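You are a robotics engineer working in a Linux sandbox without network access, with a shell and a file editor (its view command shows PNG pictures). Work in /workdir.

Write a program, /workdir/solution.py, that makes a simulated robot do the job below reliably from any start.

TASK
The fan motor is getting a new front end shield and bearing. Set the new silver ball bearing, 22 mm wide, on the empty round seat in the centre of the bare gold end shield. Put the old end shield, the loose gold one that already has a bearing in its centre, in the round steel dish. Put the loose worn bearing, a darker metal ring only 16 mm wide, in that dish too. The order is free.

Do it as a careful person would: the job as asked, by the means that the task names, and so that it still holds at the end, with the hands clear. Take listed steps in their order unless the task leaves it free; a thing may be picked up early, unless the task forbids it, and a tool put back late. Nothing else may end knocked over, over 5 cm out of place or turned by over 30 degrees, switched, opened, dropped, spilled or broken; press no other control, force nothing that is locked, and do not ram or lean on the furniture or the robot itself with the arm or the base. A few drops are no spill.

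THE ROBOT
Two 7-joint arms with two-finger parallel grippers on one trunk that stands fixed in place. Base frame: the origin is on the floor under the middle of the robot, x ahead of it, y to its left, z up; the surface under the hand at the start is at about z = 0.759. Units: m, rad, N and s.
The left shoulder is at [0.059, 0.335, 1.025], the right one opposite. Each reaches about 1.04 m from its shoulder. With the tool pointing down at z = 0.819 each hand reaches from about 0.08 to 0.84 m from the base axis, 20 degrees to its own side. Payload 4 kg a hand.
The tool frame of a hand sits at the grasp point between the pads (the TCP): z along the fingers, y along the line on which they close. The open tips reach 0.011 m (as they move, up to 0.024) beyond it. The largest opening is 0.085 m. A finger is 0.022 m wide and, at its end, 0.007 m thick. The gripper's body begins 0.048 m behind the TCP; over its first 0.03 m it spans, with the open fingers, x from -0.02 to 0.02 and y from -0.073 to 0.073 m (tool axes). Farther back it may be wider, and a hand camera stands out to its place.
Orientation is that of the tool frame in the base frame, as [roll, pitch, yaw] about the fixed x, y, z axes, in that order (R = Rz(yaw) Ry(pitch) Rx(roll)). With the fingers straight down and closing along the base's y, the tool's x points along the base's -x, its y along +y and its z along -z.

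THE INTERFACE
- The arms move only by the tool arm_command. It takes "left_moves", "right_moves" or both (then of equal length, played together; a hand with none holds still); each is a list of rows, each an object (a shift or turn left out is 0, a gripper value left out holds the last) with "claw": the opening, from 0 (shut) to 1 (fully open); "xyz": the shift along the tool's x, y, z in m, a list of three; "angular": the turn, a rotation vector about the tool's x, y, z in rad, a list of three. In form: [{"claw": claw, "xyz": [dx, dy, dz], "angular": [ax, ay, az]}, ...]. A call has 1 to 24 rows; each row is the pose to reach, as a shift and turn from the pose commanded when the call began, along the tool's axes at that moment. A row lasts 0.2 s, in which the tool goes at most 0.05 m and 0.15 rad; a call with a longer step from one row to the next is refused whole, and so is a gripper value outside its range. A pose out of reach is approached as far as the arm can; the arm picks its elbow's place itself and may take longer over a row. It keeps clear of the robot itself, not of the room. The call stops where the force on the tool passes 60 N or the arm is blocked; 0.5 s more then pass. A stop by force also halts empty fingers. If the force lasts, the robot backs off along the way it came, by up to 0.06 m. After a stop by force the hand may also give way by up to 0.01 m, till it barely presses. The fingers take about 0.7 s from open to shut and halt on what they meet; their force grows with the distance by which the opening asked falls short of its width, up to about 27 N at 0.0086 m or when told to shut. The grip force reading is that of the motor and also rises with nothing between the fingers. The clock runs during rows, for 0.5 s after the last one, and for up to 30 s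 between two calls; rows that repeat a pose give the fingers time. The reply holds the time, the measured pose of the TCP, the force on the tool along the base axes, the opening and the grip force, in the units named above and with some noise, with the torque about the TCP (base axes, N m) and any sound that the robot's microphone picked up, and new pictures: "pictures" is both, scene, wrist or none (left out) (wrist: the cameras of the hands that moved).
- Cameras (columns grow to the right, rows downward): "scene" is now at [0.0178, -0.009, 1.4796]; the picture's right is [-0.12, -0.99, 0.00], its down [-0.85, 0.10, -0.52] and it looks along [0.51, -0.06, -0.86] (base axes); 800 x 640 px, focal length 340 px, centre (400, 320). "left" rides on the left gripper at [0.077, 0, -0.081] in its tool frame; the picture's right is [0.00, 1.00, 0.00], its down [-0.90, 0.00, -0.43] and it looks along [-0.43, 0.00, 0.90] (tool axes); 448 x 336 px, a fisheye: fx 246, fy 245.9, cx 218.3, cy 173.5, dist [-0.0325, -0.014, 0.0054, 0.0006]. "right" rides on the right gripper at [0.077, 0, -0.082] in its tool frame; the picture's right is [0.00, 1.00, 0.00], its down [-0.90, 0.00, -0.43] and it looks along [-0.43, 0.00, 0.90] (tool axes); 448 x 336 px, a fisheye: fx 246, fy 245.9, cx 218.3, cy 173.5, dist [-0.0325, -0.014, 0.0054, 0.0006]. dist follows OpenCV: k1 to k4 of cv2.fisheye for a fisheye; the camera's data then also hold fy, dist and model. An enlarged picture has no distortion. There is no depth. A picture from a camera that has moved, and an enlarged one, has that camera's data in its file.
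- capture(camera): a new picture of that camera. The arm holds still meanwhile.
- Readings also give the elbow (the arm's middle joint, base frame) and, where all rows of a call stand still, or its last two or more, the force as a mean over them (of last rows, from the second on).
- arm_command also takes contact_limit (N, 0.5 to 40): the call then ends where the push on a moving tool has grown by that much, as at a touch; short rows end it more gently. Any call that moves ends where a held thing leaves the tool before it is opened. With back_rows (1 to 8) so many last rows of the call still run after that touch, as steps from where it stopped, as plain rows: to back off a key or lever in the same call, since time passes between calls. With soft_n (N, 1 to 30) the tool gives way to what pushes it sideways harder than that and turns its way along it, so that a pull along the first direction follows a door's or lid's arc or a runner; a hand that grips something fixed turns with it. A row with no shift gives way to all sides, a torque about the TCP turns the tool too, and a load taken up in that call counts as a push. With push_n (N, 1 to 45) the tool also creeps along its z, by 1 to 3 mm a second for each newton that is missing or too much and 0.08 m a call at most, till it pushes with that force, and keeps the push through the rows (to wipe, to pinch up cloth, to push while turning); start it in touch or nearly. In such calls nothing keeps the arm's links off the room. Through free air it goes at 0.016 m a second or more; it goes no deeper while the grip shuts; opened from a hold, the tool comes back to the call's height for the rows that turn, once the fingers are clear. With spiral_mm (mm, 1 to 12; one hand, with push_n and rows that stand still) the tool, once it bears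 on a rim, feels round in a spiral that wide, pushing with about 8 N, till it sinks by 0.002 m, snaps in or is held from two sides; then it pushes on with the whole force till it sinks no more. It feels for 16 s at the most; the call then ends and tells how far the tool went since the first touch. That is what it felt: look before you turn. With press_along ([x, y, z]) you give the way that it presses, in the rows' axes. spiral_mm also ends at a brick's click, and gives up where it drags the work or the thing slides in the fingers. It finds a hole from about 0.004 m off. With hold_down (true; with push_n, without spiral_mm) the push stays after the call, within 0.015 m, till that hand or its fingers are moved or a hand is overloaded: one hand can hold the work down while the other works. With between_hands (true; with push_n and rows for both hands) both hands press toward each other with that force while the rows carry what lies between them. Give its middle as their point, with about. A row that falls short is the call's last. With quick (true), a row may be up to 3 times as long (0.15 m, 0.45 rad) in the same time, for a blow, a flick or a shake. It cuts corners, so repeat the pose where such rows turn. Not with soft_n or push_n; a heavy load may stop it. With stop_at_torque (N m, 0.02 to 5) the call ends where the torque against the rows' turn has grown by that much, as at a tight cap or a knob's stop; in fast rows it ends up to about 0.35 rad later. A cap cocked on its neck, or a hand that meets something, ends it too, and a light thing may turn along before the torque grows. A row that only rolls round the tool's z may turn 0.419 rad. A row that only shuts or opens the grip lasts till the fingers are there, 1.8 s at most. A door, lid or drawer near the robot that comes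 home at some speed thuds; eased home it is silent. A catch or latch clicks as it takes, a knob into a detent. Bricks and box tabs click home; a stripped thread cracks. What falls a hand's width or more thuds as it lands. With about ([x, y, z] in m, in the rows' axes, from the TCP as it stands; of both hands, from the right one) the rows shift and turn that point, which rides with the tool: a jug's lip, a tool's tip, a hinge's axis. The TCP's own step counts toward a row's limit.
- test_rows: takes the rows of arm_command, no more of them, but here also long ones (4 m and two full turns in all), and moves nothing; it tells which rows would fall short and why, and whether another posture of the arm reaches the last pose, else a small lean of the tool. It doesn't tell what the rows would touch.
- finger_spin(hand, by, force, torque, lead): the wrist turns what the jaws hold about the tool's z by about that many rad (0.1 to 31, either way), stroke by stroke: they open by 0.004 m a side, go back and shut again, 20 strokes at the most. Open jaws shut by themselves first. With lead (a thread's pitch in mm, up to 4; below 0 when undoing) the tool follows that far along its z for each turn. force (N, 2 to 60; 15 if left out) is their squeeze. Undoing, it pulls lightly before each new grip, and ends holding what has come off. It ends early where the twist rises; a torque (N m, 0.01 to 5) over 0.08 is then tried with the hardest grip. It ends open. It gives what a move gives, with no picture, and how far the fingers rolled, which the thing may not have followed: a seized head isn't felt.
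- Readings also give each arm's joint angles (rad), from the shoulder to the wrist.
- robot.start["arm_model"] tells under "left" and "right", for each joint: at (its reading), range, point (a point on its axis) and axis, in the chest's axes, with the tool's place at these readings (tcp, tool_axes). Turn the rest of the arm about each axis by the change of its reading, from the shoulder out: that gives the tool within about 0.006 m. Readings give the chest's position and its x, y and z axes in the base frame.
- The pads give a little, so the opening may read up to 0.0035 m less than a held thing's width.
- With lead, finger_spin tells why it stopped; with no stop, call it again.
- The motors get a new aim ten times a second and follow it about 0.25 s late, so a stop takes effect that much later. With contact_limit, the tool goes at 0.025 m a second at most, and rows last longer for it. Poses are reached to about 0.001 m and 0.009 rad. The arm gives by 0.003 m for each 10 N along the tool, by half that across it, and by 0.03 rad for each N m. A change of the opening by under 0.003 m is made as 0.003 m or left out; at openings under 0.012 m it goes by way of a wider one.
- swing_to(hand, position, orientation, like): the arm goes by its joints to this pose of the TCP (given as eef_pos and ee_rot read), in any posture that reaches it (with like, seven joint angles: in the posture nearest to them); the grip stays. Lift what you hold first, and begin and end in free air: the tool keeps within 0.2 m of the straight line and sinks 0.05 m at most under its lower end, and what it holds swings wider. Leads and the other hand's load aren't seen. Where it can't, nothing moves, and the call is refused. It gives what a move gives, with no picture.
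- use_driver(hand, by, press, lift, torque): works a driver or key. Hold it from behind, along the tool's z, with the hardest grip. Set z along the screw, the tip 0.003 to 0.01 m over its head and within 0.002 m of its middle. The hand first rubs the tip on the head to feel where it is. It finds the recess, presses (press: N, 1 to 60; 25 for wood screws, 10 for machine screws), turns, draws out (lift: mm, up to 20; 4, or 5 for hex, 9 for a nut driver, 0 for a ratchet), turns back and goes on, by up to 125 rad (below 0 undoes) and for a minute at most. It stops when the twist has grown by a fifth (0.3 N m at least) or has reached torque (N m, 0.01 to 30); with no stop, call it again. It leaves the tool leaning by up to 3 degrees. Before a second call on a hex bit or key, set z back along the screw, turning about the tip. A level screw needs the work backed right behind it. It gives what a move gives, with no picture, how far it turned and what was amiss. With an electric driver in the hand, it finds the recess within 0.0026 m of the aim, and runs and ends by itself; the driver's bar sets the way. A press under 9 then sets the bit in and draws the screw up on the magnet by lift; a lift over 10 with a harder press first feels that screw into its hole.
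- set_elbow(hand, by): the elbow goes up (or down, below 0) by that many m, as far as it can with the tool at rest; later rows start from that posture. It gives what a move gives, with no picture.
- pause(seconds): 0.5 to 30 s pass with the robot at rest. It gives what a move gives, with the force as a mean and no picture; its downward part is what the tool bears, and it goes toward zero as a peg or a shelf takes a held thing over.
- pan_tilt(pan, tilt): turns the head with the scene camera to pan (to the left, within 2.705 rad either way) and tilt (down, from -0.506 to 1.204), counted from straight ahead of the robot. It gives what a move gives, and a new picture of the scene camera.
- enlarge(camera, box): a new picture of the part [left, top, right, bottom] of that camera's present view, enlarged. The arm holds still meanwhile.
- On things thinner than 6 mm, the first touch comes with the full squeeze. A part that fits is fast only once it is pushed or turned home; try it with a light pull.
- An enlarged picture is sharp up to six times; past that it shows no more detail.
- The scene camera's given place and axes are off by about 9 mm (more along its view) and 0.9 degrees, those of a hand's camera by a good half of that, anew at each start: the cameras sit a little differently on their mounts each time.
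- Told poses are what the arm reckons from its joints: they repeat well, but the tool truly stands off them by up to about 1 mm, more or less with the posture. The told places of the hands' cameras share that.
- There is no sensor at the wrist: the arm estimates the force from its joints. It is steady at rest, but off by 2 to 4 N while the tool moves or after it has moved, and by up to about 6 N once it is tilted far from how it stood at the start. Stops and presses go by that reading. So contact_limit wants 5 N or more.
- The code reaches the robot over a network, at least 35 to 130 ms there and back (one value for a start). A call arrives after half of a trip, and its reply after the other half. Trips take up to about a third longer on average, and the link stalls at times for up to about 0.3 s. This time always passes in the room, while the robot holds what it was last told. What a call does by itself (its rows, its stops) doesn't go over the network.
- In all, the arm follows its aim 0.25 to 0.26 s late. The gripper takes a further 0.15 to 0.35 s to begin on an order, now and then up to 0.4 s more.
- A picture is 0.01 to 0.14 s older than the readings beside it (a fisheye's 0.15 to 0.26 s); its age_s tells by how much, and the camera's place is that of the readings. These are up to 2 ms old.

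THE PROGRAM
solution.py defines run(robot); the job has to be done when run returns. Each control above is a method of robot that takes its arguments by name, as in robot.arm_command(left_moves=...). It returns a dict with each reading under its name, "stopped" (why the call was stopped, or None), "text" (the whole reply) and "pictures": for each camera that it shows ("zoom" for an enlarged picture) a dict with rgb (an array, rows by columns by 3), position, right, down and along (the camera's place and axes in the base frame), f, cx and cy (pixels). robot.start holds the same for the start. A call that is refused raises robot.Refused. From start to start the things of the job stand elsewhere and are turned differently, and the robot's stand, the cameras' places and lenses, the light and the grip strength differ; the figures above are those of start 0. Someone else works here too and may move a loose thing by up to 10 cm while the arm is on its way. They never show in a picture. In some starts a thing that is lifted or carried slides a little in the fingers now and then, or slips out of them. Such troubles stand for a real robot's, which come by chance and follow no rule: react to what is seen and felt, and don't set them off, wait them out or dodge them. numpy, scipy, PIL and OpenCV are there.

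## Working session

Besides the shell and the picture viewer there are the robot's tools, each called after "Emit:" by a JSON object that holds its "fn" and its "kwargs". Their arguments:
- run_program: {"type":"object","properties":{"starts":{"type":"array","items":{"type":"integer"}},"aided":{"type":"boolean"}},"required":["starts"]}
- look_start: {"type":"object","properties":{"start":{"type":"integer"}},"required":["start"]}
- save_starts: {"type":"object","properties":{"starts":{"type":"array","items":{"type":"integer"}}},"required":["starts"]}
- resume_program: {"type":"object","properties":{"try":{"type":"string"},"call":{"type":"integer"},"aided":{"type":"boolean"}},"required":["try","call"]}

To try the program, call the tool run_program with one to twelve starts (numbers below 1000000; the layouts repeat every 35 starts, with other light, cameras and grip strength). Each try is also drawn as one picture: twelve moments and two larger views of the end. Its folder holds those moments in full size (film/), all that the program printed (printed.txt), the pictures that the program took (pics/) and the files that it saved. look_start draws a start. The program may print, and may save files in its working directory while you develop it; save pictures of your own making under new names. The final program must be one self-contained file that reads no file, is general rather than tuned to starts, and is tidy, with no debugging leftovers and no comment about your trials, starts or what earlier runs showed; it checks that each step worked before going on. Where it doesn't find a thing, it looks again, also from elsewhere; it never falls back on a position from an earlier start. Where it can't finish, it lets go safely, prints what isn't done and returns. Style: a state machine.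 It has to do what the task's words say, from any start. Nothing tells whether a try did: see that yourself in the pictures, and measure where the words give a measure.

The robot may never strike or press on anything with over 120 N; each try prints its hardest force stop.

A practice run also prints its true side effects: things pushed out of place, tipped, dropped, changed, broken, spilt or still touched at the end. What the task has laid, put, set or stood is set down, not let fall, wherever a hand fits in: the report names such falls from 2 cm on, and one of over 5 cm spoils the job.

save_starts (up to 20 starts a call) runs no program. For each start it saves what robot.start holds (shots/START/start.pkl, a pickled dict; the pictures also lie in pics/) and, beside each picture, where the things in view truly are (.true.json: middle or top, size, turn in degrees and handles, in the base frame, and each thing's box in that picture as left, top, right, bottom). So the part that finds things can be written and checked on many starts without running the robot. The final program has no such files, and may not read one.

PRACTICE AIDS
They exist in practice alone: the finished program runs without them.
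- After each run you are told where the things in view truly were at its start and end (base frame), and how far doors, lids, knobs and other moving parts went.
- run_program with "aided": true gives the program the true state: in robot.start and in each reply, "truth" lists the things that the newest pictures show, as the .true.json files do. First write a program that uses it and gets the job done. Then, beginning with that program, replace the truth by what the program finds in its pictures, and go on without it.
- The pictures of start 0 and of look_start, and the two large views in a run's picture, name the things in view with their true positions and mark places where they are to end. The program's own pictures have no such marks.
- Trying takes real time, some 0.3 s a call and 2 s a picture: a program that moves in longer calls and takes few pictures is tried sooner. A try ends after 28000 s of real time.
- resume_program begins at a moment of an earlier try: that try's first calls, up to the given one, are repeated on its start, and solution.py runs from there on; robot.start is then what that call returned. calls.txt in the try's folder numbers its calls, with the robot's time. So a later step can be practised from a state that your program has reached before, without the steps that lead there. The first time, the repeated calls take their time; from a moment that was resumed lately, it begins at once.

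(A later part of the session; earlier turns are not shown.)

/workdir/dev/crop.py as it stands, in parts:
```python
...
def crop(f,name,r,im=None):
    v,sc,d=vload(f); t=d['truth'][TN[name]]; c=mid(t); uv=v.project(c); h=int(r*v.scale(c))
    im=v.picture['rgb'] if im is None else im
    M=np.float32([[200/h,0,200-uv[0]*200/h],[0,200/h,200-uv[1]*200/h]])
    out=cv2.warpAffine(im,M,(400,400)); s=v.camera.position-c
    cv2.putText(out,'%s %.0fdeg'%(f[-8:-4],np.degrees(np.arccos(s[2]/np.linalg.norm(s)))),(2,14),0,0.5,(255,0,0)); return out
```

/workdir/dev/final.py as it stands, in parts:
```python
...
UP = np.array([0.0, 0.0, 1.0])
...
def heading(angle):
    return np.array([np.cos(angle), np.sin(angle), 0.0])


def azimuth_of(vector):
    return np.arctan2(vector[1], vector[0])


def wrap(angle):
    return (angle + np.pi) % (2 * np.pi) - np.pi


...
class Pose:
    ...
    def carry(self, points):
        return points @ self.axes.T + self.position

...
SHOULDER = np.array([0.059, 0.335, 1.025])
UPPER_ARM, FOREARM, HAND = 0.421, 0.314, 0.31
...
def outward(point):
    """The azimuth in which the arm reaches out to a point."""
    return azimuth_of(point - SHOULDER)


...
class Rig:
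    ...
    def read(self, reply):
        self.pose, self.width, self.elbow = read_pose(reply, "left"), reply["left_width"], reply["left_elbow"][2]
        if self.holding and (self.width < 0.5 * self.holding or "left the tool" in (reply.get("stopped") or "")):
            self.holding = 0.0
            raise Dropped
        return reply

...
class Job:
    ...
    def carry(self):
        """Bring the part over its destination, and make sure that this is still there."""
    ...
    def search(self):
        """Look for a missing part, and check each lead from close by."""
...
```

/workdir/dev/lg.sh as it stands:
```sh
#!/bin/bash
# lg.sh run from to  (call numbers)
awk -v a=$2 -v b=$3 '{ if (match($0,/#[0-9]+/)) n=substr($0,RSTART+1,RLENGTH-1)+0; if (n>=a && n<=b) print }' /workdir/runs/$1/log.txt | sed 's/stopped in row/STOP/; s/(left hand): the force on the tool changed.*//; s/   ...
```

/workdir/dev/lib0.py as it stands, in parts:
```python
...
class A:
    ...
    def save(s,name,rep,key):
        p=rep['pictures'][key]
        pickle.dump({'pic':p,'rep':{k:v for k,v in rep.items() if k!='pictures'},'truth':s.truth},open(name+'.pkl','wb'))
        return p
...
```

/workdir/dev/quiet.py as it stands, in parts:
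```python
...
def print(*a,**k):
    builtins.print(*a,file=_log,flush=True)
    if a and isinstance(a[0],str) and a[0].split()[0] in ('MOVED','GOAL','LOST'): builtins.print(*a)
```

```bash
cd /workdir && dev/lg.sh 024_start123 172 291 | grep -v "view\|see bare\|INSPECT\|arm 1[0-9] \[" | cut -c1-125
```

```text
 #176 t313.8 arm 7 [0.6936 0.153 0.8644] rot [-0.45 -0.27] w 0.0848 f [ 2. 0. -0.] q6 0.51 el [0.35 0.32 1.33] 
 see new bearing [0.7287 0.1442 0.76 ] q1.00 sl0 
== GRASP new bearing t315 #178
 grasp plan new bearing w 0.022 cost 3.0 open 0.036 [0.7277 0.1445 0.7864] tilt 2 az -16
 #179 t319.9 arm 7 [0.727 0.1447 0.8389] rot [-0.04 -0.28] w 0.0356 f [ 0. 2. -0.] q6 1.35 el [0.44 0.28 1.2 ] 
 #180 t322.1 arm 8 8 [0.7281 0.1449 0.7993] rot [-0.04 -0.28] w 0.0356 f [ 1. 1. -1.] q6 1.26 el [0.44 0.28 1.19] 
 see new bearing [0.7287 0.1439 0.76 ] q1.00 sl0 
 #183 t324.9 arm 5 8 [0.7276 0.1446 0.7863] rot [-0.04 -0.28] w 0.0356 f [-2. 1. 2.] q6 1.24 el [0.45 0.29 1.18] 
 #184 t326.9 arm 3 [0.7274 0.1439 0.7858] rot [-0.04 -0.28] w 0.0216 f [-0. -0. 2.] q6 1.24 el [0.45 0.28 1.18] 
 #185 t328.2 arm 4 [0.7276 0.1441 0.8241] rot [-0.04 -0.28] w 0.0216 f [-0. -0. -2.] q6 1.31 el [0.44 0.28 1.2 ] 
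== CARRY new bearing t328 #185
 release plan new bearing cost 8.4 open 0.032 [0.694 0.0305 0.7936] tilt 2 az -26
 #186 t330.1 arm 6 [0.6938 0.0309 0.8229] rot [-0.04 -0.45] w 0.0 f [-1. 0. -0.] q6 1.33 el [0.43 0.22 1.19] STOP 6 (left han
 !! Dropped ()
== RECOVER new bearing t330 #186
 #187 t331.2 arm 2 [0.6931 0.0309 0.8455] rot [-0.05 -0.45] w 0.0 f [ 2. -0. -0.] q6 1.38 el [0.43 0.22 1.2 ] 
 #188 t333.5 arm 8 [0.6631 0.0446 0.895 ] rot [-0.45 -0.45] w 0.0852 f [ 2. -0. 1.] q6 0.60 el [0.34 0.28 1.33] 
 see new bearing [0.6855 0.0085 0.7661] q0.89 sl25 
== GRASP new bearing t336 #192
 grasp plan new bearing w 0.022 cost 53.3 open 0.027 [0.6903 0.0196 0.7939] tilt -2 az 66
 #193 t348.5 arm 20 [0.6912 0.0217 0.8467] rot [0.03 1.16] w 0.0272 f [ 0. -1. 0.] q6 1.48 el [0.42 0.18 1.18] 
 #194 t350.6 arm 8 8 [0.6902 0.0197 0.8062] rot [0.03 1.15] w 0.0272 f [-1. 0. 2.] q6 1.38 el [0.42 0.18 1.17] 
 #195 t352.2 arm 5 8 [0.6902 0.0194 0.7942] rot [0.03 1.16] w 0.0272 f [ 3. -0. 1.] q6 1.33 el [0.42 0.18 1.17] 
 #196 t353.8 arm 3 [0.6912 0.0191 0.7991] rot [0.02 1.16] w 0.0 f [ 0. -1. 6.] q6 1.35 el [0.42 0.18 1.17] 
 #197 t355.9 arm 3 [0.6911 0.0189 0.7992] rot [0.02 1.16] w 0.0268 f [-0. -2. 0.] q6 1.35 el [0.42 0.18 1.17] 
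 #198 t357.3 arm 4 [0.6894 0.0213 0.8415] rot [0.03 1.16] w 0.0268 f [2. 0. 0.] q6 1.46 el [0.42 0.18 1.18] 
 #199 t361.9 arm 20 [0.6635 0.0458 0.8959] rot [-0.45 -0.45] w 0.0852 f [ 1. -0. 1.] q6 0.60 el [0.34 0.28 1.34] 
 see new bearing [0.6836 0.0073 0.766 ] q0.92 sl25 
== GRASP new bearing t364 #203
 grasp plan new bearing w 0.022 cost 58.9 open 0.027 [0.6881 0.0149 0.7936] tilt 5 az 55
 #205 t378.5 arm 9 8 [0.6885 0.0153 0.8061] rot [-0.08 0.97] w 0.0272 f [ 2. -1. 2.] q6 1.31 el [0.41 0.16 1.19] 
 #206 t379.8 arm 5 8 [0.6883 0.0143 0.8012] rot [-0.08 0.97] w 0.0272 f [ 2. -0. -0.] q6 1.30 el [0.41 0.16 1.18] STOP 4 
 #207 t381.2 arm 4 [0.6846 0.0133 0.8458] rot [-0.08 0.97] w 0.0272 f [1. 1. 0.] q6 1.39 el [0.4 0.16 1.2 ] 
 see new bearing [0.6839 0.0059 0.7664] q0.91 sl24 
== GRASP new bearing t388 #212
 grasp plan new bearing w 0.022 cost 84.5 open 0.027 [0.6899 0.0146 0.7949] tilt 2 az 55
 #214 t403.5 arm 9 8 [0.6897 0.0142 0.8067] rot [-0.04 0.96] w 0.0268 f [2. 0. 2.] q6 1.39 el [0.42 0.16 1.17] 
 #215 t405.0 arm 4 8 [0.6903 0.0142 0.796 ] rot [-0.04 0.96] w 0.0268 f [-0. -1. 0.] q6 1.35 el [0.42 0.16 1.17] 
 #216 t405.8 arm 1 [0.6897 0.0142 0.7942] rot [-0.04 0.96] w 0.0268 f [ 2. -1. 1.] q6 1.35 el [0.42 0.16 1.17] 
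 #217 t406.7 arm 1 [0.6897 0.0151 0.795 ] rot [-0.03 0.96] w 0.0268 f [2. 0. 1.] q6 1.37 el [0.42 0.16 1.17] 
 #218 t408.4 arm 3 [0.6913 0.0148 0.7991] rot [-0.04 0.96] w 0.0 f [1. 1. 6.] q6 1.37 el [0.42 0.16 1.17] 
 #219 t410.6 arm 3 [0.6912 0.0148 0.7992] rot [-0.04 0.96] w 0.0268 f [1. 1. 2.] q6 1.37 el [0.42 0.16 1.17] 
 #220 t412.0 arm 4 [0.6882 0.0147 0.8444] rot [-0.04 0.96] w 0.0268 f [ 0. -0. 0.] q6 1.46 el [0.41 0.16 1.19] 
 see new bearing [0.676 0.0094 0.7659] q0.84 sl25 
== GRASP new bearing t418 #225
 grasp plan new bearing w 0.022 cost 61.0 open 0.027 [0.6841 0.0147 0.7946] tilt 4 az 32
 #227 t430.6 arm 8 8 [0.6847 0.0153 0.8076] rot [-0.08 0.56] w 0.0272 f [ 1. -0. 2.] q6 1.26 el [0.4 0.16 1.2 ] 
 #228 t432.4 arm 5 8 [0.685 0.014 0.8017] rot [-0.08 0.56] w 0.0272 f [2. 0. 3.] q6 1.25 el [0.41 0.16 1.2 ] STOP 5 
 #229 t433.7 arm 4 [0.6841 0.0148 0.8472] rot [-0.08 0.57] w 0.0272 f [ 0. -1. -0.] q6 1.36 el [0.4 0.16 1.21] 
 see new bearing [0.6759 0.009 0.7664] q0.90 sl25 
== GRASP new bearing t440 #234
 grasp plan new bearing w 0.022 cost 70.4 open 0.027 [0.6844 0.0134 0.7953] tilt 5 az 32
 #236 t454.7 arm 8 8 [0.6848 0.0133 0.8083] rot [-0.08 0.55] w 0.0272 f [1. 1. 2.] q6 1.32 el [0.4 0.15 1.19] 
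 #237 t456.4 arm 5 8 [0.6844 0.0132 0.802 ] rot [-0.08 0.56] w 0.0272 f [ 1. 1. -0.] q6 1.31 el [0.41 0.15 1.19] STOP 5 
 #238 t457.8 arm 4 [0.6812 0.0109 0.8485] rot [-0.09 0.55] w 0.0272 f [ 0. -0. -1.] q6 1.40 el [0.4 0.15 1.2 ] 
 see new bearing [0.6755 0.0079 0.7662] q0.89 sl26 
== GRASP new bearing t464 #243
 grasp plan new bearing w 0.022 cost 83.0 open 0.027 [0.6832 0.0109 0.7953] tilt 8 az 31
 #245 t478.4 arm 8 8 [0.683 0.0111 0.8081] rot [-0.13 0.54] w 0.0268 f [0. 1. 0.] q6 1.31 el [0.4 0.14 1.19] 
 #246 t480.1 arm 5 8 [0.6832 0.0094 0.8033] rot [-0.14 0.54] w 0.0268 f [2. 1. 1.] q6 1.28 el [0.39 0.13 1.19] STOP 5 
 #247 t481.5 arm 4 [0.6829 0.0115 0.8478] rot [-0.14 0.54] w 0.0268 f [ 0. 2. -0.] q6 1.41 el [0.39 0.14 1.2 ] 
 see new bearing [0.6758 0.0056 0.7663] q0.87 sl26 
== GRASP new bearing t487 #252
 grasp plan new bearing w 0.022 cost 101.1 open 0.027 [0.6846 0.0094 0.7944] tilt 4 az 31
 #254 t502.8 arm 9 8 [0.6851 0.0096 0.8059] rot [-0.07 0.55] w 0.0268 f [1. 1. 1.] q6 1.40 el [0.41 0.14 1.17] 
 #255 t504.6 arm 4 8 [0.6852 0.0084 0.8029] rot [-0.07 0.54] w 0.0268 f [3. 0. 1.] q6 1.36 el [0.4 0.14 1.18] STOP 4 
 #256 t505.9 arm 4 [0.6843 0.0103 0.8469] rot [-0.07 0.54] w 0.0268 f [ 1. 0. -1.] q6 1.50 el [0.4 0.14 1.18] 
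 see new bearing [0.6759 0.0036 0.7663] q0.89 sl25 
== GRASP new bearing t512 #261
 grasp plan new bearing w 0.022 cost 100.3 open 0.027 [0.6847 0.0075 0.7951] tilt 5 az 31
 #263 t526.2 arm 8 8 [0.685 0.0075 0.8078] rot [-0.08 0.54] w 0.0268 f [2. 1. 3.] q6 1.40 el [0.4 0.14 1.17] 
 #264 t527.8 arm 5 8 [0.6855 0.0061 0.8028] rot [-0.08 0.54] w 0.0268 f [ 0. 1. 10.] q6 1.34 el [0.4 0.14 1.18] 
 #265 t528.5 arm 1 [0.686 0.0051 0.8027] rot [-0.08 0.54] w 0.0268 f [-1. 2. 16.] q6 1.37 el [0.4 0.14 1.17] 
 #266 t529.3 arm 1 [0.6862 0.005 0.8026] rot [-0.08 0.54] w 0.0268 f [-1. 1. 21.] q6 1.36 el [0.4 0.13 1.17] 
 #267 t530.1 arm 1 [0.6863 0.0056 0.8025] rot [-0.08 0.54] w 0.0268 f [-3. 0. 26.] q6 1.35 el [0.4 0.14 1.17] 
 !! Blocked ()
== RECOVER new bearing t530 #267
 #269 t532.2 arm 3 [0.6833 0.0106 0.8217] rot [-0.08 0.54] w 0.0268 f [1. 0. 1.] q6 1.47 el [0.4 0.13 1.17] 
== UNTWIST new bearing t532 #269
 #271 t540.0 swi 0 [0.3704 0.1482 0.9904] rot [-0.26 -0. ] w 0.0852 f [ 2. -1. -0.] q6 0.86 el [0.08 0.32 1.44] 
 see new bearing [0.6732 0.0064 0.7664] q0.88 sl25 
== GRASP new bearing t546 #276
 grasp plan NONE
 #277 t560.8 arm 9 [ 0.6875 -0.149 0.9245] rot [-0.45 -0.66] w 0.0852 f [2. 1. 1.] q6 0.94 el [0.35 0.14 1.26] 
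 see dish [ 0.7156 -0.17 0.76 ] q0.96 sl0 
 see worn bearing
 #282 t565.7 arm 5 [ 0.6804 -0.1782 0.8766] rot [-0.45 -0.69] w 0.0852 f [ 2. -1. 1.] q6 0.86 el [0.36 0.12 1.23] 
 see worn bearing [ 0.7081 -0.2002 0.774 ] q0.73 sl0 
 #285 t570.0 arm 5 [ 0.6871 -0.1487 0.9242] rot [-0.45 -0.65] w 0.0852 f [ 2. -2. -1.] q6 0.92 el [0.35 0.14 1.26] 
 see dish [ 0.7158 -0.1701 0.76 ] q0.96 sl0 
 see old end shield [ 0.7067 -0.1534 0.774 ] q0.88 sl0 
== LEAVE old end shield t572 #289
booth 0.368000000000001 -0.36399999999999966 0.8629020969725436
```

```bash
cd /workdir && for f in runs/02[34]*/log.txt; do echo $(echo $f | cut -d/ -f2) $(grep -m1 "grasp plan old" $f | cut -c30-) "|" $(grep -m1 "grasp plan worn" $f | cut -c35-) ; done; grep -h "hold \[" runs/02[34]*/log.txt | awk 'NR%3==2' | head -30
```

```text
023_start105 w 0.070 cost 14.0 open 0.085 [0.7336 0.1062 0.789 ] tilt 30 az -38 | cost 7.4 open 0.030 [0.7216 0.192 0.7871] tilt 33 az -1
023_start106 w 0.070 cost 11.3 open 0.085 [0.8357 0.0549 0.787 ] tilt 37 az -38 | cost 4.7 open 0.030 [0.8204 0.1436 0.7868] tilt 37 az -14
023_start107 w 0.070 cost 11.6 open 0.085 [0.7368 0.0538 0.7873] tilt 33 az -38 | cost 4.8 open 0.030 [0.71 0.1552 0.7874] tilt 30 az -15
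023_start108 w 0.070 cost 12.5 open 0.085 [0.7864 0.1053 0.787 ] tilt 37 az -38 | cost 7.7 open 0.030 [0.771 0.1922 0.7868] tilt 37 az 0
023_start109 w 0.070 cost 11.9 open 0.085 [0.7857 0.1053 0.787 ] tilt 37 az -38 | cost 5.1 open 0.030 [0.7652 0.1834 0.7871] tilt 33 az -12
023_start110 w 0.070 cost 13.3 open 0.085 [0.7858 0.1052 0.787 ] tilt 37 az -38 | cost 8.1 open 0.030 [0.7704 0.1925 0.7868] tilt 37 az 0
023_start111 w 0.070 cost 13.2 open 0.085 [0.7859 0.1041 0.787 ] tilt 37 az -38 | cost 7.7 open 0.030 [0.7704 0.1914 0.7868] tilt 37 az 0
023_start112 w 0.070 cost 14.0 open 0.085 [0.7377 0.1055 0.7873] tilt 33 az -38 | cost 5.2 open 0.030 [0.7094 0.2101 0.7874] tilt 30 az -11
023_start113 w 0.070 cost 13.2 open 0.085 [0.7357 0.0533 0.7873] tilt 33 az -38 | cost 8.8 open 0.030 [0.7199 0.1391 0.7868] tilt 37 az 18
023_start114 w 0.070 cost 12.6 open 0.085 [0.7384 0.0534 0.7877] tilt 34 az -38 | cost 4.8 open 0.030 [0.7066 0.1446 0.7874] tilt 30 az -16
023_start115 w 0.070 cost 10.8 open 0.085 [0.8373 0.0549 0.787 ] tilt 37 az -38 | cost 4.7 open 0.030 [0.822 0.1438 0.7868] tilt 37 az -14
023_start116 w 0.070 cost 13.0 open 0.085 [0.737 0.0533 0.7873] tilt 33 az -38 | cost 9.2 open 0.030 [0.7198 0.1386 0.7863] tilt 40 az 18
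024_start117 w 0.070 cost 11.5 open 0.085 [0.8358 0.0546 0.787 ] tilt 37 az -39 | cost 3.9 open 0.030 [0.8071 0.129 0.7871] tilt 33 az -15
024_start118 w 0.070 cost 13.1 open 0.085 [0.7366 0.0534 0.7873] tilt 33 az -38 | cost 8.2 open 0.030 [0.7228 0.1462 0.7868] tilt 37 az -51
024_start119 w 0.070 cost 13.9 open 0.085 [0.7363 0.1042 0.7873] tilt 33 az -38 | cost 9.0 open 0.030 [0.7219 0.1919 0.7871] tilt 33 az -1
024_start120 w 0.070 cost 11.4 open 0.085 [0.7849 0.0057 0.787 ] tilt 37 az -38 | cost 5.0 open 0.030 [0.7651 0.0992 0.7871] tilt 33 az -7
024_start121 w 0.070 cost 15.8 open 0.085 [0.7334 0.1064 0.789 ] tilt 30 az -38 | cost 9.0 open 0.030 [0.7212 0.1919 0.7871] tilt 33 az -1
024_start122 w 0.070 cost 12.6 open 0.085 [0.8349 0.1062 0.787 ] tilt 37 az -38 | cost 9.1 open 0.030 [0.8088 0.2007 0.7863] tilt 40 az 1
024_start123 w 0.070 cost 14.6 open 0.085 [0.8382 0.0527 0.7936] tilt 37 az -37 | cost 3.9 open 0.030 [0.8066 0.1416 0.7871] tilt 33 az -15
024_start124 w 0.070 cost 12.4 open 0.085 [0.7851 0.055 0.787 ] tilt 37 az -38 | cost 7.7 open 0.030 [0.7684 0.1396 0.7863] tilt 40 az 19
024_start125 w 0.070 cost 12.2 open 0.085 [0.7851 0.0545 0.787 ] tilt 37 az -38 | cost 7.4 open 0.030 [0.77 0.1419 0.7868] tilt 37 az -4
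024_start126 w 0.070 cost 11.0 open 0.085 [0.785 0.1049 0.787 ] tilt 37 az -38 | cost 5.6 open 0.030 [0.7709 0.192 0.7871] tilt 33 az 0
024_start127 w 0.070 cost 12.1 open 0.085 [0.7857 0.0546 0.787 ] tilt 37 az -38 | cost 6.9 open 0.030 [0.7703 0.1409 0.7868] tilt 37 az 8
024_start128 w 0.070 cost 11.7 open 0.085 [0.7364 0.054 0.7873] tilt 33 az -38 | cost 4.5 open 0.030 [0.7124 0.1376 0.7874] tilt 30 az -17
   hold [-7.9 -0.1 29.3] q0.75 slant 0.3 
   hold [-12.2   0.3  25.2] q0.80 slant 0.5 
   hold [-14.9  -0.2  29.3] q0.82 slant 0.2 
   hold [-10.6   0.   23.9] q0.82 slant 0.3 
   hold [-14.6  -0.5  27.3] q0.72 slant 1.8 
   hold [-11.3   0.7  24.9] q0.84 slant 0.9 
   hold [-12.3  -0.2  24.7] q0.73 slant 0.7 
   hold [-10.8  -0.4  25.3] q0.74 slant 0.5 
   hold [-11.3   0.6  25.5] q0.76 slant 0.4 
   hold [-10.8  -0.6  24.3] q0.73 slant 0.4 
   hold [-11.2  -0.8  24.1] q0.76 slant 0.8 
   hold [-13.   -0.1  26.5] q0.79 slant 0.8 
   hold [-11.2  -0.2  24.8] q0.76 slant 1.2 
   hold [ 0.2 -0.1 26. ] q0.99 slant 0.9 
   hold [ 0.1  0.3 27.6] q0.99 slant 0.2 
   hold [ 0.3  0.3 26.2] q0.98 slant 0.3 
   hold [ 0.4  0.1 26.6] q1.00 slant 0.4 
   hold [-0.2 -0.9 26.2] q0.99 slant 0.2 
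   hold [-9.5  0.3 25.8] q0.84 slant 0.4 
   hold [-12.3   0.   27.6] q0.85 slant 1.0 
   hold [-12.4   0.2  28.6] q0.88 slant 3.6 
   hold [-11.4  -0.4  27.7] q0.85 slant 1.1 
   hold [-13.5   0.2  28.7] q0.89 slant 3.6 
```

View /workdir/runs/024_start118/film.png

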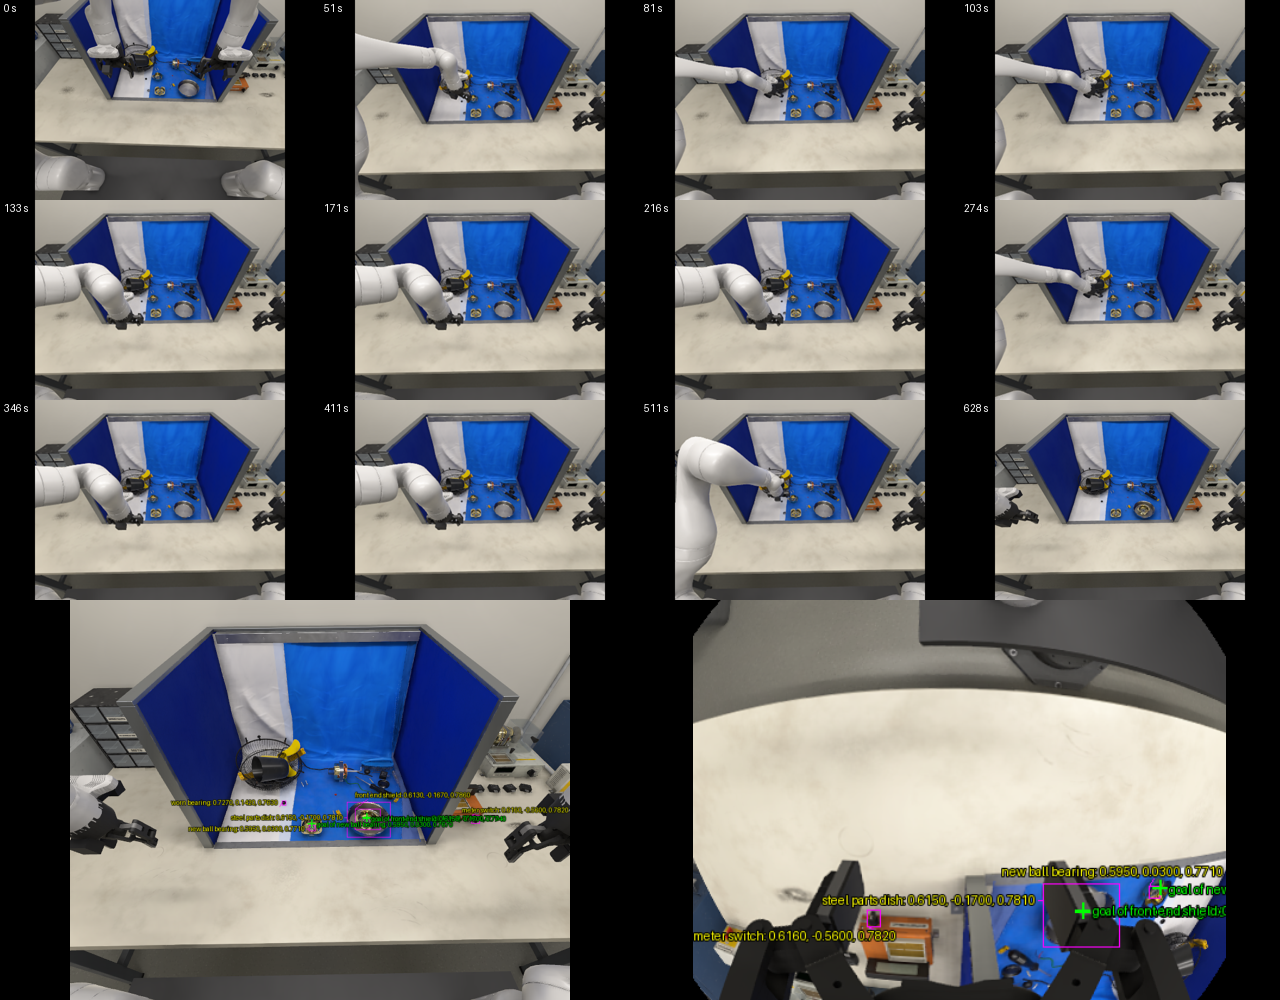

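```bash
cd /workdir && cat > dev/e25.py <<'EOF'
import re,glob,numpy as np
exec(open('dev/final.py').read())
R=[]
for f in sorted(glob.glob('runs/0*/log.txt')):
    t=open(f).read()
    m=re.search(r'booth (\S+) (\S+)',t)
    if not m: continue
    left=float(m.group(1))
    for l in t.splitlines():
        m=re.search(r'#(\d+) t.*arm .*?\[(.*?)\] rot \[(.*?)\] w.* el \[(.*?)\](.*)',l)
        if not m or int(m.group(1))<5: continue
        p=np.array(m.group(2).split(),float); r=np.array(m.group(3).split(),float); e=np.array(m.group(4).split(),float)
        tool=Pose(p,Rotation.from_euler('xyz',[np.pi,r[0],r[1]]).as_matrix())
        w=tool.carry(-UP*HAND); a=(w-SHOULDER)/np.linalg.norm(w-SHOULDER)
        leftv=heading(outward(w)+np.pi/2); upv=np.cross(a,leftv)
        sw=np.arctan2((e-SHOULDER)@leftv,(e-SHOULDER)@upv)
        z=tool.axes[:,2]
        R.append((f,int(m.group(1)),-z@leftv,np.arctan2(-z@leftv,-z@upv),sw,wrap(tool.yaw-outward(w)),left,'forearm' in m.group(5),e,w,np.linalg.norm(e-w),np.linalg.norm(e-SHOULDER),p))
A=np.array([r[2:6] for r in R]); ok=np.array([r[12][0]>0.42 and r[12][2]<0.96 for r in R])
print('fore',np.percentile([r[10] for r in R],[5,50,95]),'upper',np.percentile([r[11] for r in R],[5,50,95]))
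for cols in ([0],[1],[3],[0,3],[1,3]):
    X=np.column_stack([A[ok][:,cols],np.ones(ok.sum())]); c=np.linalg.lstsq(X,A[ok,2],rcond=None)[0]; res=A[ok,2]-X@c
    print(cols,np.round(c,2),np.round(np.percentile(res,[0.1,1,10,50,90,99,99.9]),2))
# forearm clearance from wall's top front corner
out=[]
for r in R:
    e,w,left=r[8],r[9],r[6]
    pts=w+np.linspace(0,1,30)[:,None]*(e-w)
    d=np.linalg.norm(np.column_stack([np.maximum(0.47-pts[:,0],0),np.maximum(left-pts[:,1],0),np.maximum(pts[:,2]-1.16,0)]),axis=1).min()
    out.append((d,r))
out.sort(key=lambda o:o[0]); seen=set()
for d,r in out[:400]:
    k=(r[0],r[7])
    if k not in seen and len(seen)<22: seen.add(k); print('%.3f'%d,r[0][5:-8],r[1],r[7],'rw %.2f sw %.2f'%(r[2],r[4]),r[8],np.round(r[9],2),round(r[6],3))
EOF
python3 dev/e25.py; ls runs/024_start118/pics | head -5
```

```text
fore [0.30877192 0.31408391 0.31966188] upper [0.41695443 0.42257662 0.42779785]
[0] [1.   0.24] [-1.83 -1.03 -0.2   0.01  0.24  0.83  1.27]
[1] [0.83 0.24] [-1.83 -1.03 -0.21  0.01  0.24  0.83  1.27]
[3] [-0.41  0.25] [-1.66 -1.05 -0.22  0.01  0.24  0.8   1.26]
[0, 3] [ 0.6  -0.22  0.25] [-1.79 -1.04 -0.19  0.01  0.22  0.85  1.26]
[1, 3] [ 0.5  -0.22  0.25] [-1.79 -1.05 -0.19  0.01  0.22  0.86  1.26]
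0.000 011_start12 154 False rw 0.67 sw 1.05 [0.47 0.37 1.12] [0.75 0.17 1.06] 0.368
0.000 014_start12 309 False rw -0.00 sw 1.11 [0.43 0.49 1.15] [0.65 0.27 1.07] 0.368
0.000 016_start22 339 False rw 0.89 sw 1.31 [0.43 0.53 1.04] [0.57 0.27 0.95] 0.356
0.000 021_start23 52 True rw 0.73 sw 0.94 [0.42 0.49 1.19] [0.55 0.25 1.04] 0.368
0.000 021_start23 53 False rw 0.73 sw 0.95 [0.41 0.49 1.19] [0.54 0.25 1.04] 0.368
0.000 021_start25 51 True rw 0.86 sw 1.24 [0.39 0.58 1.07] [0.53 0.32 0.96] 0.416
0.000 021_start25 52 False rw 0.86 sw 1.26 [0.39 0.58 1.07] [0.53 0.32 0.97] 0.416
0.005 017_start22 100 False rw 0.39 sw 0.49 [0.41 0.41 1.25] [0.62 0.28 1.06] 0.356
0.012 017_start7 109 False rw 0.27 sw 0.77 [0.4  0.48 1.23] [0.58 0.29 1.07] 0.416
0.022 016_start7 131 False rw 0.27 sw 0.78 [0.39 0.48 1.24] [0.57 0.28 1.08] 0.416
0.024 020_start15 61 False rw 0.25 sw 0.87 [0.45 0.33 1.19] [0.65 0.1  1.11] 0.316
0.028 024_start123 100 False rw 0.26 sw 0.61 [0.45 0.36 1.19] [0.7  0.21 1.07] 0.368
0.030 024_start118 108 True rw 0.35 sw 0.60 [0.37 0.44 1.28] [0.57 0.28 1.11] 0.368
0.035 010_start1 84 False rw 0.25 sw 0.58 [0.45 0.34 1.18] [0.68 0.18 1.04] 0.364
0.036 024_start118 109 False rw 0.36 sw 0.58 [0.37 0.44 1.29] [0.57 0.28 1.12] 0.368
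0.037 011_start10 82 False rw 0.23 sw 0.62 [0.46 0.33 1.17] [0.69 0.17 1.04] 0.364
0.037 014_start10 63 False rw 0.23 sw 0.62 [0.46 0.33 1.17] [0.69 0.17 1.03] 0.364
0.037 023_start106 62 False rw 0.23 sw 0.61 [0.46 0.33 1.17] [0.69 0.17 1.03] 0.364
0.042 010_start15 63 False rw 0.19 sw 0.53 [0.44 0.3  1.2 ] [0.64 0.12 1.03] 0.316
0.043 024_start120 67 False rw 0.19 sw 0.53 [0.44 0.3  1.2 ] [0.64 0.12 1.04] 0.316
0.043 024_start122 94 False rw 0.29 sw 0.48 [0.45 0.35 1.19] [0.69 0.22 1.03] 0.38
0.046 018_start24 92 False rw 0.55 sw 0.99 [0.45 0.38 1.17] [0.58 0.12 1.06] 0.42
000_left.json
000_left.png
000_right.json
000_right.png
000_scene.json
```

```bash
cd /workdir && ls runs/024_start118/pics | sed -n 6,16p; python3 - <<'EOF'
from PIL import Image
import glob
f=sorted(glob.glob('/workdir/runs/024_start118/pics/*scene.png'))[1]; print(f)
im=Image.open(f).crop((60,20,420,440)).resize((1080,1260)); im.save('/workdir/pics/w.png')
print(open(f[:-3]+'json').read())
EOF
```

```text
000_scene.png
005_scene.json
005_scene.png
006_scene.json
006_scene.png
008_zoom.json
008_zoom.png
010_zoom.json
010_zoom.png
014_zoom.json
014_zoom.png
/workdir/runs/024_start118/pics/005_scene.png
{"position": [0.0324, 0.0, 1.4966], "right": [0.0005, -1.0, 0.0], "down": [-0.732, -0.0004, -0.6813], "along": [0.6813, 0.0003, -0.732], "f": 404.6, "cx": 400.0, "cy": 320.0, "age_s": 0.044}
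```

View /workdir/pics/w.png

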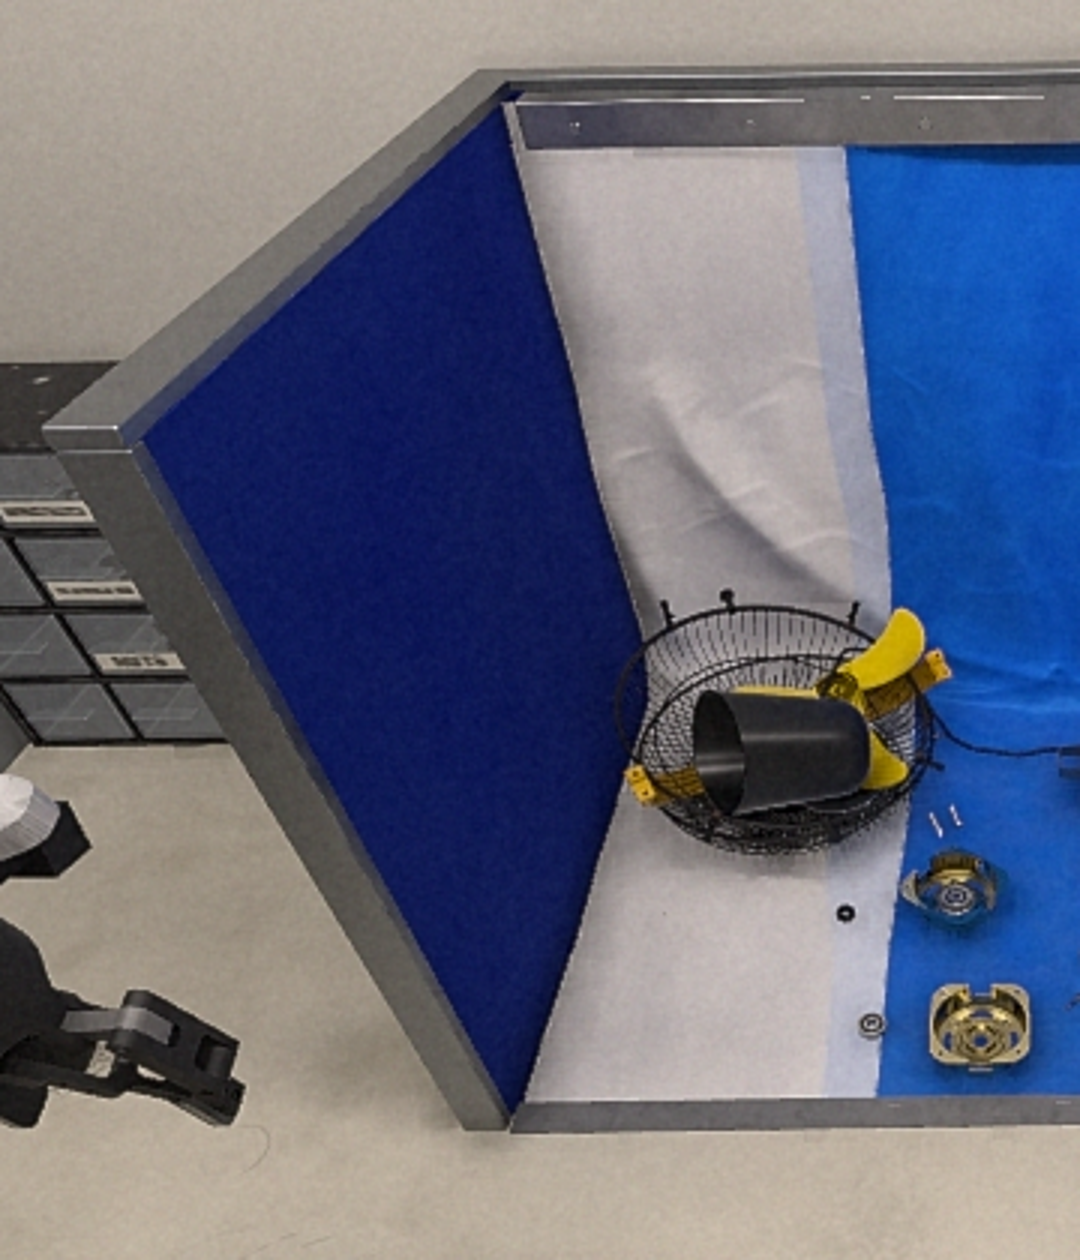

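```bash
cd /workdir && cat > dev/e26.py <<'EOF'
import re,glob,numpy as np
exec(open('dev/final.py').read())
def forearm(tool):
    wrist = tool.carry(-UP * HAND) - SHOULDER
    reach, left = np.linalg.norm(wrist), heading(azimuth_of(wrist) + np.pi / 2)
    along = min(UPPER_ARM, (reach ** 2 + UPPER_ARM ** 2 - FOREARM ** 2) / (2 * reach))
    swivel = 0.25 - tool.axes[:, 2] @ left
    out = np.cos(swivel) * np.cross(wrist / reach, left) + np.sin(swivel) * left
    return SHOULDER + np.linspace(wrist, along * wrist / reach + np.sqrt(UPPER_ARM ** 2 - along ** 2) * out, 12)
out=[]
for f in sorted(glob.glob('runs/0*/log.txt')):
    t=open(f).read()
    m=re.search(r'booth (\S+) (\S+) (\S+)',t)
    if not m: continue
    left=float(m.group(1)); back=float(m.group(3))
    for l in t.splitlines():
        m=re.search(r'#(\d+) t.*arm .*?\[(.*?)\] rot \[(.*?)\] w.* el \[(.*?)\](.*)',l)
        if not m or int(m.group(1))<5: continue
        p=np.array(m.group(2).split(),float); r=np.array(m.group(3).split(),float); e=np.array(m.group(4).split(),float)
        tool=Pose(p,Rotation.from_euler('xyz',[np.pi,r[0],r[1]]).as_matrix()); w=tool.carry(-UP*HAND)
        def gap(pts): return np.linalg.norm(np.column_stack([np.maximum(back-0.25-pts[:,0],0),np.maximum(left-pts[:,1],0),np.maximum(pts[:,2]-1.27,0)]),axis=1).min()
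        out.append((gap(np.linspace(w,e,20)),gap(forearm(tool)),f[5:-8],int(m.group(1)),'forearm' in m.group(5),e,np.round(forearm(tool)[-1],2),np.round(p,2),r,round(left,3),round(back,2)))
for key in (0,1):
    out.sort(key=lambda o:o[key]); seen=set(); print('by',key)
    for o in out:
        if (o[2],o[4]) not in seen and len(seen)<20: seen.add((o[2],o[4])); print('%.3f %.3f'%o[:2],*o[2:])
EOF
python3 dev/e26.py
```

```text
by 0
0.019 0.023 021_start23 91 True [0.44 0.48 1.13] [0.44 0.47 1.13] [ 0.44 -0.04  0.87] [-1.08 -2.04] 0.368 0.76
0.020 0.019 021_start25 87 True [0.39 0.59 0.97] [0.41 0.56 1.09] [0.46 0.05 0.82] [-1.12 -1.88] 0.416 0.76
0.020 0.024 021_start23 92 False [0.44 0.48 1.14] [0.44 0.47 1.14] [ 0.44 -0.04  0.87] [-1.07 -2.03] 0.368 0.76
0.020 0.019 021_start25 88 False [0.39 0.59 0.97] [0.41 0.56 1.1 ] [0.46 0.05 0.83] [-1.12 -1.88] 0.416 0.76
0.029 0.035 024_start118 28 True [0.38 0.45 1.28] [0.37 0.44 1.29] [0.71 0.14 0.86] [-0.63 -0.75] 0.368 0.76
0.030 0.032 024_start118 150 False [0.37 0.44 1.29] [0.37 0.44 1.29] [0.71 0.15 0.88] [-0.62 -0.77] 0.368 0.76
0.030 0.031 016_start22 343 False [0.43 0.53 1.01] [0.44 0.51 1.05] [0.49 0.   0.78] [-1.14 -1.9 ] 0.356 0.81
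0.032 0.056 017_start7 108 False [0.39 0.48 1.24] [0.38 0.43 1.28] [0.49 0.22 0.81] [0.44 0.59] 0.416 0.76
0.034 0.025 017_start22 100 False [0.41 0.41 1.25] [0.41 0.44 1.23] [0.51 0.17 0.79] [0.52 0.81] 0.356 0.81
0.036 0.063 016_start7 128 False [0.38 0.49 1.25] [0.37 0.43 1.29] [0.48 0.22 0.84] [0.44 0.59] 0.416 0.76
0.040 0.078 014_start12 309 False [0.43 0.49 1.15] [0.41 0.35 1.26] [0.86 0.25 0.85] [-0.75 -0.1 ] 0.368 0.86
0.072 0.110 020_start15 61 False [0.45 0.33 1.19] [0.42 0.28 1.23] [0.64 0.02 0.81] [-0.26 -1.69] 0.316 0.81
0.078 0.094 021_start15 16 False [0.4  0.36 1.27] [0.39 0.33 1.29] [0.65 0.1  0.84] [-0.26 -1.  ] 0.316 0.81
0.078 0.096 010_start15 16 False [0.4  0.36 1.27] [0.39 0.32 1.29] [0.65 0.1  0.84] [-0.25 -1.  ] 0.316 0.81
0.078 0.090 022_start23 16 False [0.36 0.4  1.32] [0.35 0.38 1.33] [0.59 0.17 0.84] [-0.25 -0.93] 0.368 0.76
0.078 0.092 013_start22 16 False [0.39 0.39 1.28] [0.38 0.36 1.3 ] [0.66 0.16 0.83] [-0.25 -0.91] 0.356 0.81
0.079 0.096 024_start120 16 False [0.4  0.36 1.27] [0.38 0.32 1.29] [0.65 0.1  0.84] [-0.25 -1.  ] 0.316 0.81
0.079 0.099 015_start26 63 False [0.41 0.35 1.26] [0.4  0.33 1.27] [0.74 0.05 0.84] [-0.58 -0.67] 0.364 0.76
0.080 0.071 012_start26 270 False [0.3  0.32 1.37] [0.3  0.37 1.37] [0.75 0.25 0.95] [-0.8  -0.12] 0.364 0.76
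0.080 0.091 012_start23 16 False [0.36 0.4  1.32] [0.35 0.38 1.33] [0.59 0.17 0.84] [-0.25 -0.93] 0.368 0.76
by 1
0.020 0.019 021_start25 86 False [0.39 0.59 0.97] [0.41 0.56 1.1 ] [0.46 0.05 0.83] [-1.13 -1.87] 0.416 0.76
0.020 0.019 021_start25 87 True [0.39 0.59 0.97] [0.41 0.56 1.09] [0.46 0.05 0.82] [-1.12 -1.88] 0.416 0.76
0.025 0.023 021_start23 89 True [0.44 0.47 1.13] [0.45 0.46 1.13] [ 0.43 -0.05  0.86] [-1.06 -2.07] 0.368 0.76
0.021 0.024 021_start23 66 False [0.44 0.51 1.07] [0.44 0.49 1.08] [ 0.42 -0.01  0.78] [-1.05 -1.99] 0.368 0.76
0.034 0.025 017_start22 100 False [0.41 0.41 1.25] [0.41 0.44 1.23] [0.51 0.17 0.79] [0.52 0.81] 0.356 0.81
0.036 0.026 016_start22 159 False [0.4  0.41 1.25] [0.41 0.44 1.24] [0.51 0.17 0.8 ] [0.52 0.81] 0.356 0.81
0.033 0.029 024_start118 138 True [0.37 0.43 1.29] [0.38 0.44 1.28] [0.71 0.15 0.86] [-0.62 -0.77] 0.368 0.76
0.031 0.031 024_start118 149 False [0.37 0.44 1.29] [0.37 0.44 1.29] [0.71 0.15 0.87] [-0.62 -0.78] 0.368 0.76
0.056 0.033 016_start7 79 False [0.36 0.42 1.3 ] [0.37 0.49 1.27] [0.47 0.21 0.81] [0.51 0.89] 0.416 0.76
0.032 0.056 017_start7 108 False [0.39 0.48 1.24] [0.38 0.43 1.28] [0.49 0.22 0.81] [0.44 0.59] 0.416 0.76
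0.092 0.070 014_start12 684 False [0.42 0.21 1.22] [0.42 0.34 1.23] [0.9  0.26 0.84] [-0.74 -0.08] 0.368 0.86
0.080 0.071 012_start26 270 False [0.3  0.32 1.37] [0.3  0.37 1.37] [0.75 0.25 0.95] [-0.8  -0.12] 0.364 0.76
0.081 0.073 011_start13 118 False [0.3  0.32 1.37] [0.3  0.38 1.37] [0.74 0.26 0.95] [-0.8  -0.11] 0.368 0.76
0.082 0.074 011_start11 189 False [0.29 0.32 1.37] [0.3  0.37 1.37] [0.74 0.26 0.95] [-0.8  -0.11] 0.368 0.76
0.101 0.074 022_start23 63 False [0.38 0.34 1.29] [0.4  0.38 1.27] [0.48 0.11 0.82] [0.44 0.65] 0.368 0.76
0.083 0.081 011_start18 131 False [0.38 0.33 1.3 ] [0.38 0.34 1.3 ] [0.81 0.25 0.97] [-0.45 -0.12] 0.364 0.86
0.084 0.089 023_start116 74 False [0.41 0.34 1.26] [0.4  0.34 1.27] [0.72 0.06 0.82] [-0.58 -0.69] 0.36 0.76
0.110 0.090 012_start32 872 False [0.37 0.16 1.25] [0.36 0.37 1.32] [0.8  0.3  0.97] [-0.5  -0.05] 0.416 0.81
0.092 0.090 010_start8 59 False [0.4  0.34 1.27] [0.4  0.34 1.27] [0.72 0.07 0.82] [-0.6  -0.67] 0.368 0.76
0.080 0.090 015_start26 58 False [0.41 0.35 1.26] [0.4  0.34 1.27] [0.72 0.07 0.82] [-0.58 -0.68] 0.364 0.76
```

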